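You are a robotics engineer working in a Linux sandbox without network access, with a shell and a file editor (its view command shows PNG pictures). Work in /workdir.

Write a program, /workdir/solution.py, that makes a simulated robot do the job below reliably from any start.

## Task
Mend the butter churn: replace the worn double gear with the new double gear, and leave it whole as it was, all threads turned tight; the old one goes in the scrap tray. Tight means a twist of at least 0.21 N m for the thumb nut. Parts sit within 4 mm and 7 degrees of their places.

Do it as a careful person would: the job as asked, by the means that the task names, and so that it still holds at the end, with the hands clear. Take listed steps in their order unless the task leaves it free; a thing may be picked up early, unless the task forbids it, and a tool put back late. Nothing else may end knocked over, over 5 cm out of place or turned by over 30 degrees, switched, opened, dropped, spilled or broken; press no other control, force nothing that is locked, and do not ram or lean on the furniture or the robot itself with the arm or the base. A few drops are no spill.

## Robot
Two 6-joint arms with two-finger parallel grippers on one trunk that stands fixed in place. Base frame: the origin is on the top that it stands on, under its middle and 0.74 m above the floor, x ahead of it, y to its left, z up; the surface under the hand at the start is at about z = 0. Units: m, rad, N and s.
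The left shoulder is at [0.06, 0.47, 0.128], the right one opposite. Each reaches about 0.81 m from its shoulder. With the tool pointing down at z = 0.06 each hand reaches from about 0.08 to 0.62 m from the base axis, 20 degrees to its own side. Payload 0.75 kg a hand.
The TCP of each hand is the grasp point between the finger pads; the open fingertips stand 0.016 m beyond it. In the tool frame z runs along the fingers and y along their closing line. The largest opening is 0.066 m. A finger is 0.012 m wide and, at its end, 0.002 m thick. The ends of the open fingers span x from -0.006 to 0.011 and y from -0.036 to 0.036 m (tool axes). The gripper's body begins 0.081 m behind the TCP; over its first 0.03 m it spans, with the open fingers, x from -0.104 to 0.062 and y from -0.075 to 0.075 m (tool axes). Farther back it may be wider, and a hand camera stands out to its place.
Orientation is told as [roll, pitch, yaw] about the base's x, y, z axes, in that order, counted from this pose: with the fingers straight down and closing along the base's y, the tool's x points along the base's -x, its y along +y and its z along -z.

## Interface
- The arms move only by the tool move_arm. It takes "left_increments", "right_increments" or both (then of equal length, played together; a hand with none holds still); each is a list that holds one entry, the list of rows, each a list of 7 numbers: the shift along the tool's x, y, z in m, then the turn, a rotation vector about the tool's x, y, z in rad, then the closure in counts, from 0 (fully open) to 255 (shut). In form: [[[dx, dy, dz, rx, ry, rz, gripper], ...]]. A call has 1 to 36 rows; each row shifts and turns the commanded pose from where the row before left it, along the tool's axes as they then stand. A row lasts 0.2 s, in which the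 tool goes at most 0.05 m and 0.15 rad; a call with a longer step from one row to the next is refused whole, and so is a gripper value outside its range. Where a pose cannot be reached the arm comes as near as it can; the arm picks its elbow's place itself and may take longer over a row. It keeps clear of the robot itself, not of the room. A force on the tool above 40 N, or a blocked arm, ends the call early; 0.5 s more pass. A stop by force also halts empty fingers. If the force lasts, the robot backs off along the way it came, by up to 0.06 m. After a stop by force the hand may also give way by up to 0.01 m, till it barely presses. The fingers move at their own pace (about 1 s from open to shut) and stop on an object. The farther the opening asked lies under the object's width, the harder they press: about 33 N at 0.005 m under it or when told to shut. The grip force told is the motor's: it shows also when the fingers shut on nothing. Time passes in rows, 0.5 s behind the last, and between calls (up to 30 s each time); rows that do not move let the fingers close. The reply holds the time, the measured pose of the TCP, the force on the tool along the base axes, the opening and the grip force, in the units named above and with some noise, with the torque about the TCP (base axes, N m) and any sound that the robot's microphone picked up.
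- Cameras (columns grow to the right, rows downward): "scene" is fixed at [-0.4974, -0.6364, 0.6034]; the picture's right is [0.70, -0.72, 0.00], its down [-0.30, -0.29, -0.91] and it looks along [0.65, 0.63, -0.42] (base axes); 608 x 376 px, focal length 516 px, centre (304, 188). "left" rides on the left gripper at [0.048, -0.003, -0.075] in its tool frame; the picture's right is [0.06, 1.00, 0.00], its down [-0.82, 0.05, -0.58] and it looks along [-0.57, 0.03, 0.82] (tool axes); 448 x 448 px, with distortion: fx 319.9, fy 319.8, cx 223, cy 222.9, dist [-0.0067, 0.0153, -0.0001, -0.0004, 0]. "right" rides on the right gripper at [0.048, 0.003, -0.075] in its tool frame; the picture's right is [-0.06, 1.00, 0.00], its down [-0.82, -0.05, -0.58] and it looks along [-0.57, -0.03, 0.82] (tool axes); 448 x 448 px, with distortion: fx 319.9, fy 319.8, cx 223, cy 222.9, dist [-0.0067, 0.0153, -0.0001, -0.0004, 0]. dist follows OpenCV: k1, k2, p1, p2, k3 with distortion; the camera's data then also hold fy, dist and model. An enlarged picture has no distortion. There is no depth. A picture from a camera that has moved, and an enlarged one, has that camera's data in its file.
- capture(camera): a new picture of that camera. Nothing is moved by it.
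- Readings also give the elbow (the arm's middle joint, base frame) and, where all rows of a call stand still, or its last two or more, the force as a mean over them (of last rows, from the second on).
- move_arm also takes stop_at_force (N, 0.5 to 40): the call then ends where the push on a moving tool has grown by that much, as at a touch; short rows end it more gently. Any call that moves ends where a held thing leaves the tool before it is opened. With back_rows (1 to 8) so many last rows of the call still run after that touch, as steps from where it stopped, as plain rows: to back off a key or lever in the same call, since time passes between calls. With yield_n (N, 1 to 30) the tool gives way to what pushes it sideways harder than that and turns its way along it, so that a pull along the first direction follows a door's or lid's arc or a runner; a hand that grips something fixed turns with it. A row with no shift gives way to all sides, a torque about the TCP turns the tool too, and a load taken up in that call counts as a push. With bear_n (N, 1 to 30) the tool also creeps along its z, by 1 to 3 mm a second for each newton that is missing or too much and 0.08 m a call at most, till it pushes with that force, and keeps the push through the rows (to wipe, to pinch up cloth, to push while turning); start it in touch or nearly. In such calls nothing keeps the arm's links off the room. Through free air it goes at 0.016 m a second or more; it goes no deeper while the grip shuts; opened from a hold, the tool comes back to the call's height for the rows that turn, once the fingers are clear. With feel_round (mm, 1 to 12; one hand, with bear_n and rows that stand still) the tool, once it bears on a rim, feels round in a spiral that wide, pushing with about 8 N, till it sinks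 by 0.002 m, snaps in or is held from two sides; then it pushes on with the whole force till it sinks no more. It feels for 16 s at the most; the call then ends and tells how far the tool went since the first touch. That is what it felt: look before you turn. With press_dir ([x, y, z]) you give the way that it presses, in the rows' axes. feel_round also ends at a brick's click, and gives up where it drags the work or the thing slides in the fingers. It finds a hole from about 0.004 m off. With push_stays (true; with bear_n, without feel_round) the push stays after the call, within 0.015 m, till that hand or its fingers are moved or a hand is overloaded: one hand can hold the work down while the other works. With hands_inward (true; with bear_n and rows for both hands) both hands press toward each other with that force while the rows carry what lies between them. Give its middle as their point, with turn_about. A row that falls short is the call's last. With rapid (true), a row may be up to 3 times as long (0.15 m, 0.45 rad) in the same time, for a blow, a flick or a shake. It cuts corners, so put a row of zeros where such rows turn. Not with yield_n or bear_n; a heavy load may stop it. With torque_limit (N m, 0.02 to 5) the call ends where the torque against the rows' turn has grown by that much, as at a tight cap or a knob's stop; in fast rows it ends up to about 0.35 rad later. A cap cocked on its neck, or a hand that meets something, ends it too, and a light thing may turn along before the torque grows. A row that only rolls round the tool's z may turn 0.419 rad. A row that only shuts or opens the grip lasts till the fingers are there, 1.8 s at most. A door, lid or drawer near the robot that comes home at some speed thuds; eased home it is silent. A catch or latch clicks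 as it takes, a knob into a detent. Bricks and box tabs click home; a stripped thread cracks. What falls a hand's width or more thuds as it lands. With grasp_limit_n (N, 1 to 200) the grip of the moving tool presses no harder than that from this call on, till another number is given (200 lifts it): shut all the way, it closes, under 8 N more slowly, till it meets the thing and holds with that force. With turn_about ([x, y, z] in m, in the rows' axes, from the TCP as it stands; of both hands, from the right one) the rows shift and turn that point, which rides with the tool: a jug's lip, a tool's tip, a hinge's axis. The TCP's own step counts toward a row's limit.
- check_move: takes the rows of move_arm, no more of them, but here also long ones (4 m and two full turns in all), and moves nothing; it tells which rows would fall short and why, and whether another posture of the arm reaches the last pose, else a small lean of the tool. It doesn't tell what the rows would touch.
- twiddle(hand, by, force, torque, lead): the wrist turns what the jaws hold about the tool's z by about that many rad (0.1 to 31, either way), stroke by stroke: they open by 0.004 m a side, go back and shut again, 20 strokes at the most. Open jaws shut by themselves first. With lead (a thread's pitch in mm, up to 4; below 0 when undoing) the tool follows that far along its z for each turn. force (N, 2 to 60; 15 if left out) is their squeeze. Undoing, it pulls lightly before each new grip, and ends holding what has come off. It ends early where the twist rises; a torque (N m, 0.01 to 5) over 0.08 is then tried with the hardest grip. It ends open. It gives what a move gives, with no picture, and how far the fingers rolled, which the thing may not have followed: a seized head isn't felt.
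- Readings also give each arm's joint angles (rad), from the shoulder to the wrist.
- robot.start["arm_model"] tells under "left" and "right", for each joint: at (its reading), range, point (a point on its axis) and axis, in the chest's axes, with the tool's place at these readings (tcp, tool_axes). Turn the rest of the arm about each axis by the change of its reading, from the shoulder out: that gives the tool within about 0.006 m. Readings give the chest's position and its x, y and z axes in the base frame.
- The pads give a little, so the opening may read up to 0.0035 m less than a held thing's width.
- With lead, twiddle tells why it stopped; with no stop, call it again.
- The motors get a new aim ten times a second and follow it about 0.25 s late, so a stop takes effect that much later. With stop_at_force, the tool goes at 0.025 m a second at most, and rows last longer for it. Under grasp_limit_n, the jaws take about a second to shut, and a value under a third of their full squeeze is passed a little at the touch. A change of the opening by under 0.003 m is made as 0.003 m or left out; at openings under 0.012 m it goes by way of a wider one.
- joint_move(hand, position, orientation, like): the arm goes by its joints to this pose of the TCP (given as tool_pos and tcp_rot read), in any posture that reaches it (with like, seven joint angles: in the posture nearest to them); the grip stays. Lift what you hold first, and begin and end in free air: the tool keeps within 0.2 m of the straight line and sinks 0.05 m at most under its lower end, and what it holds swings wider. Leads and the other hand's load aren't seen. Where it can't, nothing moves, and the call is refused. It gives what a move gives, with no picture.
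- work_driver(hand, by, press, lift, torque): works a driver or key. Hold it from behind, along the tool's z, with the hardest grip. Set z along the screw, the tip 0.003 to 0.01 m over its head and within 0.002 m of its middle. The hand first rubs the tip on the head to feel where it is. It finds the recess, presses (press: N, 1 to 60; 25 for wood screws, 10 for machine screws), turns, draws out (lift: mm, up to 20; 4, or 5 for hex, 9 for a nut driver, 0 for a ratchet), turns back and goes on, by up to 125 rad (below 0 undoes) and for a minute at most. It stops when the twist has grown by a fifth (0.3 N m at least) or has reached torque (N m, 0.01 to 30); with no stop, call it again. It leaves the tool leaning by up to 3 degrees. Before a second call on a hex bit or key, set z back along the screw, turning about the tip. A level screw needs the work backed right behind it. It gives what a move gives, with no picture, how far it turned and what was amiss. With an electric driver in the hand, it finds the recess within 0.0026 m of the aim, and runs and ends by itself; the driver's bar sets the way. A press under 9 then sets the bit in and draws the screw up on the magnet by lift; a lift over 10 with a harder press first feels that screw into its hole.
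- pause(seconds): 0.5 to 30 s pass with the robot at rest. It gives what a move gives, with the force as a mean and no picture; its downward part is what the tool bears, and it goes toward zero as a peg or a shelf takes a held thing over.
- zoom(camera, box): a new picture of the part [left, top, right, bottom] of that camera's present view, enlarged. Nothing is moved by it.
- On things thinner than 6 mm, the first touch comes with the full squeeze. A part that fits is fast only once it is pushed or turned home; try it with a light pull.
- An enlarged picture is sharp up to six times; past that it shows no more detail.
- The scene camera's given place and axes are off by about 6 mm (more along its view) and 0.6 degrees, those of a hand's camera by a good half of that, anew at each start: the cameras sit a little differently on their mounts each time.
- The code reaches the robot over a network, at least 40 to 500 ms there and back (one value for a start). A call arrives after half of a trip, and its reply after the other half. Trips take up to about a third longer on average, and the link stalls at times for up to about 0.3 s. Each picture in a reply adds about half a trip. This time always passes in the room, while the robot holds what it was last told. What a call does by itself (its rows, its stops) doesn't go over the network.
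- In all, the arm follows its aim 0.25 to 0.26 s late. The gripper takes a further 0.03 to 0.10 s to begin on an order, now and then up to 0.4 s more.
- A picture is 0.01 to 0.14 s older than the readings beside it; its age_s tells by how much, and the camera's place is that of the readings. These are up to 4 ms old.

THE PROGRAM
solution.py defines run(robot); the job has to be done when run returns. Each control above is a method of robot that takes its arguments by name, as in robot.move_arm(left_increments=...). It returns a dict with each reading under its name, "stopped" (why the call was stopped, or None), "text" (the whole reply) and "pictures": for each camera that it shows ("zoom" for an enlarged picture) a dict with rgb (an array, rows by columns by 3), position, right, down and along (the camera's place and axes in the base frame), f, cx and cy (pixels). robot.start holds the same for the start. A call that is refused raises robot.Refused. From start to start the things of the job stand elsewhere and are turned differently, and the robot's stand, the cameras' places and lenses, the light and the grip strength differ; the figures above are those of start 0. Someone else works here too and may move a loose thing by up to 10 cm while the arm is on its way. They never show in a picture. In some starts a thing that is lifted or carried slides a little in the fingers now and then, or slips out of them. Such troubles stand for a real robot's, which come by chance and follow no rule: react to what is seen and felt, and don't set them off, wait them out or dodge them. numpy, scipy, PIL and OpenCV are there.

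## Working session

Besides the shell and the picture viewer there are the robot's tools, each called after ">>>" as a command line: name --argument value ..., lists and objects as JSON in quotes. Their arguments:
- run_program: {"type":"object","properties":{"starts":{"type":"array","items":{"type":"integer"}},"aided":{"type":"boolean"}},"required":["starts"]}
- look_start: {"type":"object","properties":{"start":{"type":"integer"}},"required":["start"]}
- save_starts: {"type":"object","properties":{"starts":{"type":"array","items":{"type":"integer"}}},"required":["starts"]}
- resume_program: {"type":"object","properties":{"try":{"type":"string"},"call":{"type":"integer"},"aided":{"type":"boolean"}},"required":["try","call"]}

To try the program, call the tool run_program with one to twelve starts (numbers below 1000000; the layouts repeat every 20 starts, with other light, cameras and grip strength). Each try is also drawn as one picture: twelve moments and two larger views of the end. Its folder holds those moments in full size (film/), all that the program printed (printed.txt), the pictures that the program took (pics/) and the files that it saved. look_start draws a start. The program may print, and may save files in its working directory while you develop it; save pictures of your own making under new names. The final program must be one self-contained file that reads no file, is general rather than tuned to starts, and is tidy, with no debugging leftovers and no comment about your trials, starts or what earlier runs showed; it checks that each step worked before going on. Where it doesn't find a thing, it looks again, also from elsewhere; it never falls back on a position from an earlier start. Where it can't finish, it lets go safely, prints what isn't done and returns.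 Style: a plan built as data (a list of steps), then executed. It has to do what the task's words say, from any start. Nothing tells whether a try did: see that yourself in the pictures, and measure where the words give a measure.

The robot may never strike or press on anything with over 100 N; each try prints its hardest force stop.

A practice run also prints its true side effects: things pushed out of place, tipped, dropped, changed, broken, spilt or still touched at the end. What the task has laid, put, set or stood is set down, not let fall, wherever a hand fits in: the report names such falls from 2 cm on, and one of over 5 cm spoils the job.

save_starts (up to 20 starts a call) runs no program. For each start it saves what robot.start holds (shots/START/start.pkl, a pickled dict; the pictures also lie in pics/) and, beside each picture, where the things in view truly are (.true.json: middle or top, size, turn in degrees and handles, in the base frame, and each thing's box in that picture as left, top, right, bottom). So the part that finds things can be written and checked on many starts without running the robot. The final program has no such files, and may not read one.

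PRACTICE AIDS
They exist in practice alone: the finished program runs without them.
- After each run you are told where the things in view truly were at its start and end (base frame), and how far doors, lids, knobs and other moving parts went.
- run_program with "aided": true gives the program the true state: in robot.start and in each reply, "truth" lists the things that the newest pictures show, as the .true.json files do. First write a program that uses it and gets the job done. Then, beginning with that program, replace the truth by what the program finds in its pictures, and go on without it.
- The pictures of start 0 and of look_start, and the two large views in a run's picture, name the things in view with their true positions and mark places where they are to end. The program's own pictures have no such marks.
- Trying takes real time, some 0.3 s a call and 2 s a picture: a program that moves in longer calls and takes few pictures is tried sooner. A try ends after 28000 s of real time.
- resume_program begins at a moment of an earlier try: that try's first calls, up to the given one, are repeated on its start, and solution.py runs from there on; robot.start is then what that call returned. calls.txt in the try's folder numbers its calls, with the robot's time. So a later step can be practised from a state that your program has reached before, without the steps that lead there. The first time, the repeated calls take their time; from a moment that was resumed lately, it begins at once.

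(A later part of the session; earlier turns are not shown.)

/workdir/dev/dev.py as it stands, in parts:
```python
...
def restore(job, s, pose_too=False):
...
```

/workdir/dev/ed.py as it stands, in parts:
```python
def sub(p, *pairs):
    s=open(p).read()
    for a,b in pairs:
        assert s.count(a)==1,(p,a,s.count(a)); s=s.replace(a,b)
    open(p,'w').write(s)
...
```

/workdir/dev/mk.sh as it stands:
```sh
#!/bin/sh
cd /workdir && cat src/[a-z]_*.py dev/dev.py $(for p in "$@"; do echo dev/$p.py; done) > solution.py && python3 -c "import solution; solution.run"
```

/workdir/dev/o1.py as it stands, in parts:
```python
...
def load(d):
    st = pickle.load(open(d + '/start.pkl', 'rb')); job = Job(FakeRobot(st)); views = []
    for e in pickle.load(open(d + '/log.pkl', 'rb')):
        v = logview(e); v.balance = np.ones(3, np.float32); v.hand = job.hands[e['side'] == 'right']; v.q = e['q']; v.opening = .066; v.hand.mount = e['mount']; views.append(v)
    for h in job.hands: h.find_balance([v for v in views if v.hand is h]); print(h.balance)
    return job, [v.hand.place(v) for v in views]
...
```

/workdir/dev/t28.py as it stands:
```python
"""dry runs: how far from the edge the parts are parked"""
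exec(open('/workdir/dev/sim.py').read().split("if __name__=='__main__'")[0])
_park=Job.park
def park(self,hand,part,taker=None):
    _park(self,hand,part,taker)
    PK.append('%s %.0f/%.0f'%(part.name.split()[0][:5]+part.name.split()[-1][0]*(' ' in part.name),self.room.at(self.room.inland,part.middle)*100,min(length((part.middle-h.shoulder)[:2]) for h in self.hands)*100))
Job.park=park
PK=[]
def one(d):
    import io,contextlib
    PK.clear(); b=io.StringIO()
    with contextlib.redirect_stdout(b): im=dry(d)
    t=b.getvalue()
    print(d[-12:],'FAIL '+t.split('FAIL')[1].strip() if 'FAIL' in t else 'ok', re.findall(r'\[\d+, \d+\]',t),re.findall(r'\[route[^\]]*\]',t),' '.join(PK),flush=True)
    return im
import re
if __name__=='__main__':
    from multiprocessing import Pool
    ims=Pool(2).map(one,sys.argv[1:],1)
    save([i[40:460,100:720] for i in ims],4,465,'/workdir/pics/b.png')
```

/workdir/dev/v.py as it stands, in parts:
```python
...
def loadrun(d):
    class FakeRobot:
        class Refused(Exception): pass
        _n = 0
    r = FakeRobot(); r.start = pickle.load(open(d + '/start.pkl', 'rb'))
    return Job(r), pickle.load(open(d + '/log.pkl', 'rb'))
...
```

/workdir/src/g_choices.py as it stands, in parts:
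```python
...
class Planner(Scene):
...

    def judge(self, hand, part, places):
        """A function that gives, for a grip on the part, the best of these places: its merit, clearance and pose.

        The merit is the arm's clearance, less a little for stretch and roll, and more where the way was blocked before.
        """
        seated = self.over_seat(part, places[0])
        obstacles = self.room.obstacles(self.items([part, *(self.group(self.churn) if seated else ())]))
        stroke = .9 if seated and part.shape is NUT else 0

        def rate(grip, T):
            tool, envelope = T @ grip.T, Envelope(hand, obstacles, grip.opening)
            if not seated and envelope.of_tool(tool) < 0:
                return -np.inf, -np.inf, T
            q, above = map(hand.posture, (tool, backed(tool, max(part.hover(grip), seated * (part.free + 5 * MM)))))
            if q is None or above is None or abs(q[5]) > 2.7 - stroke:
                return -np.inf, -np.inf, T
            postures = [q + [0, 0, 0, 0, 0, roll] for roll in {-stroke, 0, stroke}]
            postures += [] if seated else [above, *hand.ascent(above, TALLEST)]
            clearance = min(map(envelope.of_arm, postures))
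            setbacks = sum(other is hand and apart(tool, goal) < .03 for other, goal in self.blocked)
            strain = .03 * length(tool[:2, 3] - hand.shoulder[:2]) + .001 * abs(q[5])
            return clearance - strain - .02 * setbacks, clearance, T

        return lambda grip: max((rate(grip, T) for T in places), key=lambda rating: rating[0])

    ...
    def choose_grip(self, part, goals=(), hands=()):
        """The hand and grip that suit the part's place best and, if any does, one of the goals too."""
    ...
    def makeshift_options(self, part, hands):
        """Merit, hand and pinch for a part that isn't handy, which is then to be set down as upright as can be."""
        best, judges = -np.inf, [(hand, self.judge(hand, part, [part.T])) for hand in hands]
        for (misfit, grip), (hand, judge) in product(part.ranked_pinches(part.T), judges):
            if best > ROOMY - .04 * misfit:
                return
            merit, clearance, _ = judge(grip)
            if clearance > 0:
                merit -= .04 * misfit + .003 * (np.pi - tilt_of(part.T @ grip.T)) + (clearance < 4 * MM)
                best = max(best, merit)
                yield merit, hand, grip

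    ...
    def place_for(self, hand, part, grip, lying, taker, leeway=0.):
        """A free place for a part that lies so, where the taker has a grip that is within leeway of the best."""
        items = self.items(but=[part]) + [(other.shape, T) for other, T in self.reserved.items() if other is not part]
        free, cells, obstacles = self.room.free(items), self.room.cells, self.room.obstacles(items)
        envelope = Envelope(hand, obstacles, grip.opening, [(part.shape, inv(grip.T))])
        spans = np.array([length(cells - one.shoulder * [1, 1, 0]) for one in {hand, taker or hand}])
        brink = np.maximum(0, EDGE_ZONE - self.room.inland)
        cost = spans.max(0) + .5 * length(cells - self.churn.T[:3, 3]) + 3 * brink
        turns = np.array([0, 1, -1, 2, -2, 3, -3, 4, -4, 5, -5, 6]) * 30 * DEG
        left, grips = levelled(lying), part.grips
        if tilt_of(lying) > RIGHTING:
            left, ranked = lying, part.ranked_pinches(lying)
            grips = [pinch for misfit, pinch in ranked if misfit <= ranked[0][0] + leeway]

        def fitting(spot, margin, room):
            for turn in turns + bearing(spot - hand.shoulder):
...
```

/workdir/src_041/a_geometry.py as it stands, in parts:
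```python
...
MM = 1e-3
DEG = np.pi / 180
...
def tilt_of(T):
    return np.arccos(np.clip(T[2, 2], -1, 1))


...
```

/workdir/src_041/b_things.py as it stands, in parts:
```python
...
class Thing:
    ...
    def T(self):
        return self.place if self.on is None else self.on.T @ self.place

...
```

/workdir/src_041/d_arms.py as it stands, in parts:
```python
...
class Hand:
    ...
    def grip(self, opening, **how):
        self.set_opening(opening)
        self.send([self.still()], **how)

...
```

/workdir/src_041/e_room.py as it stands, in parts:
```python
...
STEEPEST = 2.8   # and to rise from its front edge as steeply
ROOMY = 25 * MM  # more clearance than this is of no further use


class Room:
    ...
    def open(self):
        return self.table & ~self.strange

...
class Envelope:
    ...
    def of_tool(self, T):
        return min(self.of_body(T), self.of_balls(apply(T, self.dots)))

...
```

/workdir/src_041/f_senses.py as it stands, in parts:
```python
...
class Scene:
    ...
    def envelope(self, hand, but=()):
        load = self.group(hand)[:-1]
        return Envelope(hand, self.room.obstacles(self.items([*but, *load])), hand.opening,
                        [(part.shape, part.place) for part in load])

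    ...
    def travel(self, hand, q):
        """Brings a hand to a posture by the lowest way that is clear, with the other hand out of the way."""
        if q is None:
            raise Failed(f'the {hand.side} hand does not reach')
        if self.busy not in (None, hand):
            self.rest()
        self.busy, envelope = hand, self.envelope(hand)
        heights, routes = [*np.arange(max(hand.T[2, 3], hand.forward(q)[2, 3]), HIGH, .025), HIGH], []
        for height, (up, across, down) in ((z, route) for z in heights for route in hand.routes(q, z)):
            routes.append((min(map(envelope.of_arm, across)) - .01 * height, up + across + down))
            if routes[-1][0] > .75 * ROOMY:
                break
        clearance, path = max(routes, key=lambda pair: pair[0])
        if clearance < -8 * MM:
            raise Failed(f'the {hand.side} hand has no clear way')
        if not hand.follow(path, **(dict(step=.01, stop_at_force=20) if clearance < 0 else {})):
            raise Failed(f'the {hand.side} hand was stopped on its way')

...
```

```bash
cd /workdir && python3 - <<'E'
exec(open('dev/v.py').read().split("if __name__")[0])
s=pickle.load(open(sorted(glob.glob('runs/020_start50/state_*'))[1],'rb'))
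for n in ('new gear','churn','scrap tray'): print(n, s['things'][n][1][:3,3]*1e3, tilt_of(s['things'][n][1])/DEG)
E
sed -i 's/+ 3 \* brink/+ 2 * brink/' src/g_choices.py; R="runs/039_start125 runs/024_start65 runs/025_start85 runs/039_start120 runs/040_start121 runs/040_start123 runs/039_start124 runs/041_start126 runs/041_start127 runs/041_start129 runs/040_start130 runs/033_start98 runs/037_start116 runs/032_start93"
time OMP_NUM_THREADS=1 python3 dev/t28.py $R
```

```text
039_start125 ok ['[262, 77]'] ['[route 6<14 at [254.  20. 195.]', '[route 6<14 at [254.  20. 195.]'] cap 4/20 crank 17/40 colla 27/43 firstn 23/42 seconn 14/20 bridg 21/47 crankg 33/48 worng 12/39
/025_start85 ok ['[308, 89]'] ['[route 6<17 at [239.  -4. 245.]'] cap 4/20 crank 17/40 colla 27/43 firstn 13/39 seconn 18/20 bridg 23/47 crankg 33/47 colla 20/20 firstn 23/20 worng 12/39 firstn 20/48 colla 20/48
039_start120 ok ['[261, 77]'] [] cap 32/32 crank 31/36 colla 28/40 firstn 8/20 seconn 34/43 bridg 23/20 crankg 32/48 worng 23/43
/024_start65 ok ['[352, 101]'] [] cap 28/44 crank 13/38 colla 19/43 firstn 32/46 seconn 18/40 bridg 22/48 cap 20/20 crankg 27/44 firstn 22/20 seconn 20/25 newg 22/20 worng 20/40 newg 20/40 seconn 22/48 firstn 22/48 cap 20/48
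040_start121 ok ['[262, 77]'] [] cap 18/21 crank 15/20 colla 14/20 firstn 13/26 seconn 21/46 bridg 20/21 crankg 13/32 worng 28/48
040_start123 ok ['[262, 77]'] [] cap 27/35 crank 29/38 colla 22/38 firstn 28/40 seconn 20/42 bridg 20/23 crankg 7/20 worng 22/48
039_start124 ok ['[262, 77]'] [] cap 29/33 crank 27/37 colla 24/40 firstn 33/40 seconn 27/45 bridg 24/20 crankg 33/45 worng 23/44
041_start126 ok ['[272, 80]'] [] cap 17/22 crank 15/25 colla 15/31 firstn 20/44 seconn 9/20 bridg 16/20 crankg 13/20 worng 25/48 newg 25/48
041_start127 ok ['[272, 80]'] [] cap 18/20 crank 12/20 colla 21/46 firstn 27/48 seconn 9/26 bridg 20/20 crankg 9/20 worng 33/50 newg 33/50
041_start129 ok ['[264, 77]'] [] cap 20/39 crank 30/42 colla 23/44 firstn 7/20 seconn 31/47 bridg 20/23 crankg 10/20 worng 20/46
040_start130 ok ['[261, 77]'] [] cap 29/40 crank 10/28 colla 32/45 firstn 6/20 seconn 20/46 bridg 20/38 crankg 18/21 worng 23/44
/033_start98 ok ['[262, 77]'] [] cap 19/20 crank 7/20 colla 24/37 firstn 4/20 seconn 32/49 bridg 30/37 crankg 14/38 newg 31/45
037_start116 ok ['[262, 77]'] [] cap 20/37 crank 22/42 colla 13/20 firstn 8/20 seconn 24/47 bridg 17/23 crankg 28/46 newg 19/47
/032_start93 ok ['[262, 77]'] [] cap 12/20 crank 10/25 colla 16/38 firstn 7/20 seconn 12/33 bridg 30/43 crankg 34/48 worng 30/47Traceback (most recent call last):
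  File "<stdin>", line 3, in <module>
TypeError: 'NoneType' object is not subscriptable

real	4m41.956s
user	8m31.403s
sys	0m0.665s
```

```bash
cd /workdir && sed -i 's/+ 2 \* brink/+ 3 * brink/' src/g_choices.py && cat dev/t27.py && cat src/b_things.py
```

```text
exec(open('/workdir/dev/v.py').read().split("if __name__")[0])
job,L=loadrun(sys.argv[1]); restore(job,pickle.load(open(sorted(glob.glob(sys.argv[1]+'/state_*'))[-1],'rb')),True); part=job.things[sys.argv[2]]
obst=job.room.obstacles(job.items([part])); rows=[]
for grip in [*part.grips,*part.pinches(part.T)]:
    for hand in job.hands:
        tool=part.T@grip.T; env=Envelope(hand,obst,grip.opening); q=hand.posture(tool)
        if q is not None: rows.append((round(env.of_arm(q)*1e3),round(env.of_body(tool)*1e3),round(env.of_balls(apply(tool,env.dots))*1e3),hand.side,grip.proper,round(grip.width*1e3),round(180-tilt_of(tool)/DEG),round(q[5],1),round(job.judge(hand,part,[part.T])(grip)[1]*1e3,1)))
for r in sorted(rows)[::-1][:12]: print(r)
Image.fromarray(mapim(job.room,job.items())).save('pics/b.png')
# ---------------------------------------------------------------- the things of the job

def finger(side):
    """One finger in the tool's frame, with the gripper shut."""
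    levels = [(16, -1.9, 8.3, -.15, 1.55), (-7.5, -10.05, 13, 2.3, 11.75), (-44.5, -24.35, 19.05, 6.35, 30.55)]
    rings = [[(x, side * y, z) for x in (x0, x1) for y in (y0, y1)] for z, x0, x1, y0, y1 in levels]
    solids = [Solid(rings[0] + rings[1]), Solid(rings[1] + rings[2]),
              block(-30, 24, side * 6.6, side * 45, -66, -41, drawn=False)]
    return Shape(solids, keep=lambda P: (np.abs(P[:, 2] + 7.5) > .01) & (P[:, 2] > -38), outline_only=True)


FINGERS = {side: finger(side) for side in (-1, 1)}
FINGER_TIP = 16 * MM      # beyond the tool's centre point
FINGER_MIDDLE = 3.1 * MM  # beside the axis that the tool rolls about
PADS = np.array([FINGER_MIDDLE, 0, FINGER_TIP - 5 * MM])
GRIPPER = Shape([block(-22, 20, -76, 76, -96, -72), block(-42, 40, -36, 36, -160, -80),
                 block(20, 62, -10, 10, -92, -72),
                 Solid([(x, y, z) for x, z in ((-104, -108), (-93, -86), (-36, -104), (-36, -130), (-72, -130))
                        for y in (-26, 26)])])
TRUNK = Shape([disc(50, 0, 45), disc(34, 45, 95, -8),
               Solid([(x + 20 * np.cos(a), 20 * np.sin(a), z) for x, z in ((0, 45), (-180, 650))
                      for a in np.arange(8) * np.pi / 4])])
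ARM_BASE = Shape([prism([(110 * np.cos(a), 110 * np.sin(a)) for a in (np.arange(8) + .5) * np.pi / 4], 0, 14),
                  disc(70, 14, 150), block(-200, 0, -50, 50, 0, 60)])


def fingers_at(opening):
    return [(shape, pose([0, side * opening / 2, 0])) for side, shape in FINGERS.items()]


POST, PIN = 72, -32.5     # the posts stand on the churn's x axis, the double gear's pin on its y axis


def peg(r, z0, z1, chamfer, x=0, y=0):
    return turned([(r, z0), (r, z1 - chamfer), (r - chamfer, z1)], x, y, sides=24)


def rounded(x, y, r, z0, z1):
    corners = np.array(list(product((-x, x), (-y, y))))
    return prism(np.vstack([corners + [r * np.cos(a), r * np.sin(a)] for a in np.arange(16) * np.pi / 8]), z0, z1)


def double_gear(tint):
    return Shape([*toothed(20, [(17.6, 1.43), (20, 1.17), (21.73, .55)], 0, 9, 9 * DEG), disc(7.6, 9, 11.6),
                  *toothed(10, [(7.65, 1.42), (10, 1.17), (11.73, .53)], 11.6, 21.7)],
                 tint, rims=[(4.4, 21.7), (4.4, 0)])


FRAME = Shape([block(-96, 96, -67, 67, 0, 22), disc(55, 22, 29, drawn=False),
               turned([(50, z) for z in range(22, 135, 14)], drawn=False),
               *(solid for x in (-POST, POST) for solid in (disc(7.2, 22, 134.5, x), peg(4, 142, 191.2, 1, x)))])
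PLATE = Shape([disc(55.95, 134.5, 142), block(-POST, POST, -12.95, 12.95, 134.5, 142),
               *(disc(12.9, 134.5, 142, x) for x in (-POST, POST)), peg(3, 142, 162, .8, y=PIN)], 'red')
SMALL_GEAR = Shape([*toothed(12, [(9.57, 1.4), (12, 1.17), (13.7, .53)], 0, 9.1),
                    disc(7.5, 9.1, 12, drawn=False), peg(3, 12, 20, .8)], 'brass')
CRANK_GEAR = Shape([*toothed(22, [(19.58, 1.44), (22, 1.19), (23.72, .54)], 0, 9, 8.18 * DEG), peg(9, 9, 32.5, 1),
                    block(-4.9, 4.9, -4.9, 4.9, 32.5, 48.2), peg(3, 48.2, 57, .8)])
BRIDGE = Shape([disc(17.9, 28.3, 36), block(-POST, POST, -12.85, 12.85, 28.3, 36),
                *(solid for x in (-POST, POST) for solid in (disc(12.75, 28.3, 36, x), disc(10.15, 0, 28.3, x)))],
               'red', rims=[(10.3, 36), (5.2, 36, -POST), (5.2, 36, POST)])
NUT = Shape([disc(9, 0, 5), disc(14.77, 5, 15)], 'brass', rims=[(5.25, 15), (5.25, 0)])
COLLAR = Shape([disc(15, 0, 8.9)], 'brass', rims=[(10.33, 8.9), (10.33, 0)])
CRANK = Shape([block(-11.35, 11.35, -11.35, 11.35, 0, 16), block(-5.7, 5.7, -20, 47.8, 5.5, 9.8),
               turned([(10.6, 0), (12.6, 2), (12.6, 14), (10.6, 16)], y=-28),
               turned([(6, 9.8), (9.05, 15), (9.05, 37), (6, 42.2)], y=40)])
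CAP = Shape([turned([(11, 0), (11, 13), (9.05, 15)])], 'black', rims=[(3.4, 0)])
TRAY = Shape([rounded(43, 33, 12, 0, 22), rounded(43, 33, 9.3, 21, 22.3)], 'blue',
             keep=lambda P: P[:, 2] > 21.9, hollow=True)


@dataclass(eq=False)
class Thing:
    """Something whose shape is known. It looks the same after a turn by its period, or after any turn if that is 0.

    It is on another thing, in a hand or, where on is None, loose. place is its last known pose there, and it is
    missing if it has left that place. Its rests are the turns about x and y that lay it down in other ways.
    """
    name: str
    shape: Shape
    period: float = 360 * DEG
    on: object = None
    place: np.ndarray = None
    rests: tuple = ()
    missing: bool = False

    @property
    def T(self):
        return self.place if self.on is None else self.on.T @ self.place

    @property
    def item(self):
        return self.shape, self.T

    @property
    def middle(self):
        return apply(self.T, self.shape.middle)

    @property
    def upright(self):
        return tilt_of(self.T) < 15 * DEG

    def distances(self, P):
        return self.shape.distances(apply(inv(self.T), P))

    def put(self, T, on):
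        self.on, self.place = on, T if on is None else inv(on.T) @ T

    def ways_to_lie(self):
        """For standing and then for each other rest, the poses that it may have over the origin."""
        for turn in [(0, 0), *self.rests]:
            R = spin(np.r_[turn, 0] * DEG)
            period = self.period if abs(R[2, 2]) > .99 else 2 * np.pi
            yaws = np.arange(0, period, min(12 * DEG, period / 4)) if period else [0]
            yield [yawed(yaw) @ self.shape.laid(R) for yaw in yaws]

    def ways_to_lean(self):
        """Poses over the origin that are turned every way, for when it is propped up by something else."""
        turns = Rotation.random(int(150 + 200 * self.period), random_state=1).as_matrix()
        return [self.shape.laid(R) for R in turns if R[2, 2] > 0 or self.shape is not COLLAR]


@dataclass
class Grip:
    """A way to hold a part: the tool's pose in the part's frame, and the opening that is read then.

    A part can only be fitted from a proper grip; the others serve to pick it up from where it has fallen.
    """
    T: np.ndarray
    width: float
    proper: bool = True

    @property
    def opening(self):
        return self.width + 14 * MM

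    @property
    def fit_for_use(self):
        return self.proper and tilt_of(self.T) > 165 * DEG


LEANS = np.arange(-50, 41, 10) * DEG   # how the tool can lean just over the table; its camera's side is the slimmer


def across(width, z, x=0, y=0, yaws=range(0, 360, 15)):
    """A handle, as its middle, its width and the lines along which the fingers can close on it."""
    return np.array([x, y, z]) * MM, width * MM, [spin(yaw * DEG * UP)[:, 1] for yaw in yaws]


def endwise(height, y=0):
    return np.array([0, y, height / 2]) * MM, height * MM, [UP, -UP]


class Part(Thing):
    """A part that is handled; its figures are given in mm and degrees.

    seat: where its foot belongs in the churn.  free, snug: how high over its seat it is clear of the churn,
    and from where on it fits closely.  tips, width, yaws: how high over its foot the fingertips take it, the opening
    that is read then, and the ways to take it.  handles: where else it can be held.  play: how far it is turned
    to and fro where it sticks.  follows, ratio: the thing whose turn it has to match, and by how much.
    """

    def __init__(self, name, shape, period, seat, free, snug, tips, width, rests, handles,
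                 yaws=range(0, 360, 30), play=0, follows=None, ratio=0):
        super().__init__(name, shape, period * DEG, rests=rests)
        self.seat, self.free, self.snug = pose(np.array(seat) * MM), free * MM, snug * MM
        self.handles, self.play, self.follows, self.ratio = handles, play * DEG, follows, ratio
        tool = pose([0 if shape is NUT else FINGER_MIDDLE, 0, tips * MM + FINGER_TIP], FINGERS_DOWN)
        self.grips = [Grip(yawed(yaw * DEG) @ tool, width * MM) for yaw in yaws]
        self.grip = self.grips[0]

    def grip_of(self, hand):
        """The grip that was last taken, as that hand has it now."""
        return replace(self.grip, T=inv(self.T) @ hand.T)

    def hover(self, grip):
        """How far the hand draws back from a grip to be clear of the part."""
        return FINGER_TIP - apply(inv(grip.T), self.shape.corners)[:, 2].min() + 15 * MM

    def pinches(self, T):
        """The grips on its handles that, as it lies in pose T, keep the fingers off the rest of it and its floor."""
        floor = max(0, apply(T, self.shape.corners)[:, 2].min()) + 2.5 * MM
        for middle, width, lines in self.handles:
            fingers = np.vstack([apply(place, shape.points[::4]) for room in (5 * MM, 16 * MM)
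                                 for shape, place in fingers_at(width + room)])
            for line, lean in product(lines @ T[:3, :3].T, LEANS):
                if abs(line[2]) < .4:
                    x = unit(np.cross(UP, line))
                    tool = pose(apply(T, middle), np.c_[x, line, np.cross(x, line)] @ spin([0, lean, 0])) @ pose(-PADS)
                    too_deep = max(0, floor - apply(tool, fingers)[:, 2].min())
                    grip = Grip(inv(T) @ raised(tool, too_deep), width, proper=False)
                    if too_deep < 5 * MM and self.shape.distances(apply(grip.T, fingers)).min() > 0:
                        yield grip

    def ways_down(self, grip):
        """Its poses over the origin where a hand that faces along x sets it down, by how far the hand leans."""
        x, y, z = grip.T[2, :3]
        fingers = np.vstack([apply(grip.T @ place, shape.corners) for shape, place in fingers_at(grip.opening)])
        leans = sorted([np.clip(np.arctan2(x, -z), LEANS[0], LEANS[-1]), *LEANS], key=abs)
        tools = [FINGERS_DOWN @ spin([-np.clip(y, -.17, .17), 0, 0]) @ spin([0, lean, 0]) for lean in leans]
        poses = [self.shape.laid(R @ grip.T[:3, :3].T) for R in tools]
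        return [T for T in poses if apply(T, fingers)[:, 2].min() > MM] or poses[:1]

    def misfit(self, T):
        """How far a pose on the table is from standing, and from being steady."""
        return tilt_of(T) + apply(T, self.shape.middle)[2] / .03

    def ranked_pinches(self, T):
        """The pinches, each with the least misfit that it can be set down with, the best first."""
        return sorted(((min(map(self.misfit, self.ways_down(grip))), grip) for grip in self.pinches(T)),
                      key=lambda pair: pair[0])


def things_of_the_job():
    """All things by name, with the churn whole and nothing found yet."""
    on_side, upside_down = (0, 90), (0, 180)
    gear = dict(period=36, seat=(0, PIN, 142), free=27, snug=20, tips=14, width=22.2, yaws=range(0, 360, 36),
                rests=[on_side, (0, 128), upside_down], handles=[across(42, 4.5), across(22.2, 17), endwise(21.7)],
                play=10, follows='small gear', ratio=-12 / 20)
    nut = dict(period=0, free=20, snug=13.5, tips=6.5, width=28.6,
               rests=[on_side, upside_down], handles=[across(28.6, 10), endwise(15)])
    churn = Thing('churn', FRAME)
    fixed = [Thing('plate', PLATE, on=churn, place=pose()),
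             Thing('small gear', SMALL_GEAR, 30 * DEG, on=churn, place=pose(142 * MM * UP))]
    fitted = [
        Part('worn gear', double_gear('brass'), **gear),
        Part('crank gear', CRANK_GEAR, period=180, seat=(0, 0, 154), free=17, snug=10, tips=18, width=16.9,
             rests=[(0, 113), (113, 0)], handles=[across(46, 4.5), across(16.9, 22)],
             play=9, follows='new gear', ratio=-10 / 22),
        Part('bridge', BRIDGE, period=180, seat=(0, 0, 142), free=56, snug=49.5, tips=26, width=35.3, yaws=(0, 180),
             rests=[(75, 0), upside_down], play=1,
             handles=[*(across(19.5, z, x, yaws=(90, 270)) for x in (-POST, POST) for z in (6, 10)),
                      *(across(25.3, 31, x, yaws=(0, 180)) for x in (-POST, -35, 35, POST))]),
        Part('first nut', NUT, seat=(-POST, 0, 178), **nut),
        Part('second nut', NUT, seat=(POST, 0, 178), **nut),
        Part('collar', COLLAR, period=0, seat=(0, 0, 178), free=39, snug=9, tips=3.2, width=28.9,
             rests=[on_side], handles=[across(28.9, 4.5), endwise(8.9)]),
        Part('crank', CRANK, period=360, seat=(0, 0, 187), free=30, snug=15.5, tips=3, width=22.4, yaws=(90, 270),
             rests=[on_side, (0, -90), (160, 0)], play=5, follows='crank gear', ratio=1,
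             handles=[across(17.5, 27, y=40), across(22.4, 8, yaws=(90, 270)), endwise(16), endwise(16, y=-28)]),
        Part('cap', CAP, period=0, seat=(0, 0, 203), free=15, snug=8, tips=4, width=21.1,
             yaws=(60, 90, 120, 240, 270, 300), rests=[on_side, upside_down], handles=[across(21.1, 7.5), endwise(15)])]
    for part in fitted:
        part.on, part.place = churn, part.seat
    loose = [Part('new gear', double_gear(None), **gear), Thing('scrap tray', TRAY, 180 * DEG)]
    return {thing.name: thing for thing in (churn, *fixed, *fitted, *loose)}
```

```bash
cd /workdir && python3 - <<'E'
exec(open('dev/ed.py').read())
sub('src/e_room.py',
("""ROOMY = 25 * MM  # more clearance than this is of no further use
""","""ROOMY = 25 * MM  # more clearance than this is of no further use
CRAMPED = -8 * MM   # hands and obstacles are drawn on the large side: at need a hand feels its way in by this much
"""))
sub('src/f_senses.py',("if clearance < -8 * MM:","if clearance < CRAMPED:"))
sub('src/g_choices.py',
("def judge(self, hand, part, places):","def judge(self, hand, part, places, least=0.):"),
("if not seated and envelope.of_tool(tool) < 0:","if not seated and envelope.of_tool(tool) < least:"),
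("[(hand, self.judge(hand, part, [part.T])) for hand in hands]\n        for (misfit","[(hand, self.judge(hand, part, [part.T], CRAMPED)) for hand in hands]\n        for (misfit"),
("""            if clearance > 0:
                merit -= .04 * misfit + .003 * (np.pi - tilt_of(part.T @ grip.T)) + (clearance < 4 * MM)
""","""            if clearance > CRAMPED:
                squeeze = (clearance < 4 * MM) + max(0, -clearance / MM)
                merit -= .04 * misfit + .003 * (np.pi - tilt_of(part.T @ grip.T)) + squeeze
"""))
E
cat > dev/t29.py <<'E'
exec(open('/workdir/dev/v.py').read().split("if __name__")[0])
job,L=loadrun(sys.argv[1]); restore(job,pickle.load(open(sorted(glob.glob(sys.argv[1]+'/state_*'))[-1],'rb')),True); part=job.things[sys.argv[2]]
t=time.time(); hand,grip=job.choose_grip(part); print(hand.side,grip.width,grip.proper,180-tilt_of(part.T@grip.T)/DEG,job.judge(hand,part,[part.T],CRAMPED)(grip)[:2],time.time()-t)
E
python3 dev/t29.py runs/041_start126 crank; awk 'length>120' src/*.py; cat dev/p0.py; sed -n 120,200p dev/dev.py
```

```text
right 0.0175 False 10.000538286284495 (np.float64(-0.019745330080455446), np.float64(-0.006042422713682531)) 0.6698598861694336

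    print('==', DEV['step'], 'from call', n)
    ok = _carry(job, *step); print('   done', ok, 'real %.0f cpu %.0f' % (time.time() - t, time.process_time() - c))
    if step[0] == 'look_round': print('bias', *[np.r_[np.degrees(h.bias[:6]), mmdeg(h.bias[6:])] for h in job.hands], *[(n, t.T[:3, 3] * 1e3, round(yaw_of(t.T) / DEG)) for n, t in job.things.items() if t.on is None and t.place is not None], sep='\n   ')
    pickle.dump(state(job), open('state_%04d.pkl' % job.hands[0].robot._n, 'wb')); dump(); return ok
RESUME = None
_run = run
class Tee:
    def __init__(s, f): s.f = f
    def write(s, x): s.f.write(x); s.f.flush()
    def flush(s): pass
def run(robot):
    sys.stdout = Tee(open('out.txt', 'w'))
    if RESUME: robot.start = dict(robot.start, pictures=pickle.load(open(os.path.dirname(RESUME) + '/start.pkl', 'rb'))['pictures'])
    pickle.dump(dict(robot.start), open('start.pkl', 'wb'))
    try: _run(robot)
    except Exception: traceback.print_exc(file=sys.stdout); raise
    finally:
        dump(); sys.stdout = sys.__stdout__
        print(''.join(l for l in open('out.txt') if not l.startswith((' ', '==', 'bias', 'PINCH', 'DOWN', 'FOUND', 'DROP')) and 'forced' not in l)[-300:])
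```

```bash
cd /workdir && cp -r src src_042 && sh dev/mk.sh p0
```

```text
(no output)
```

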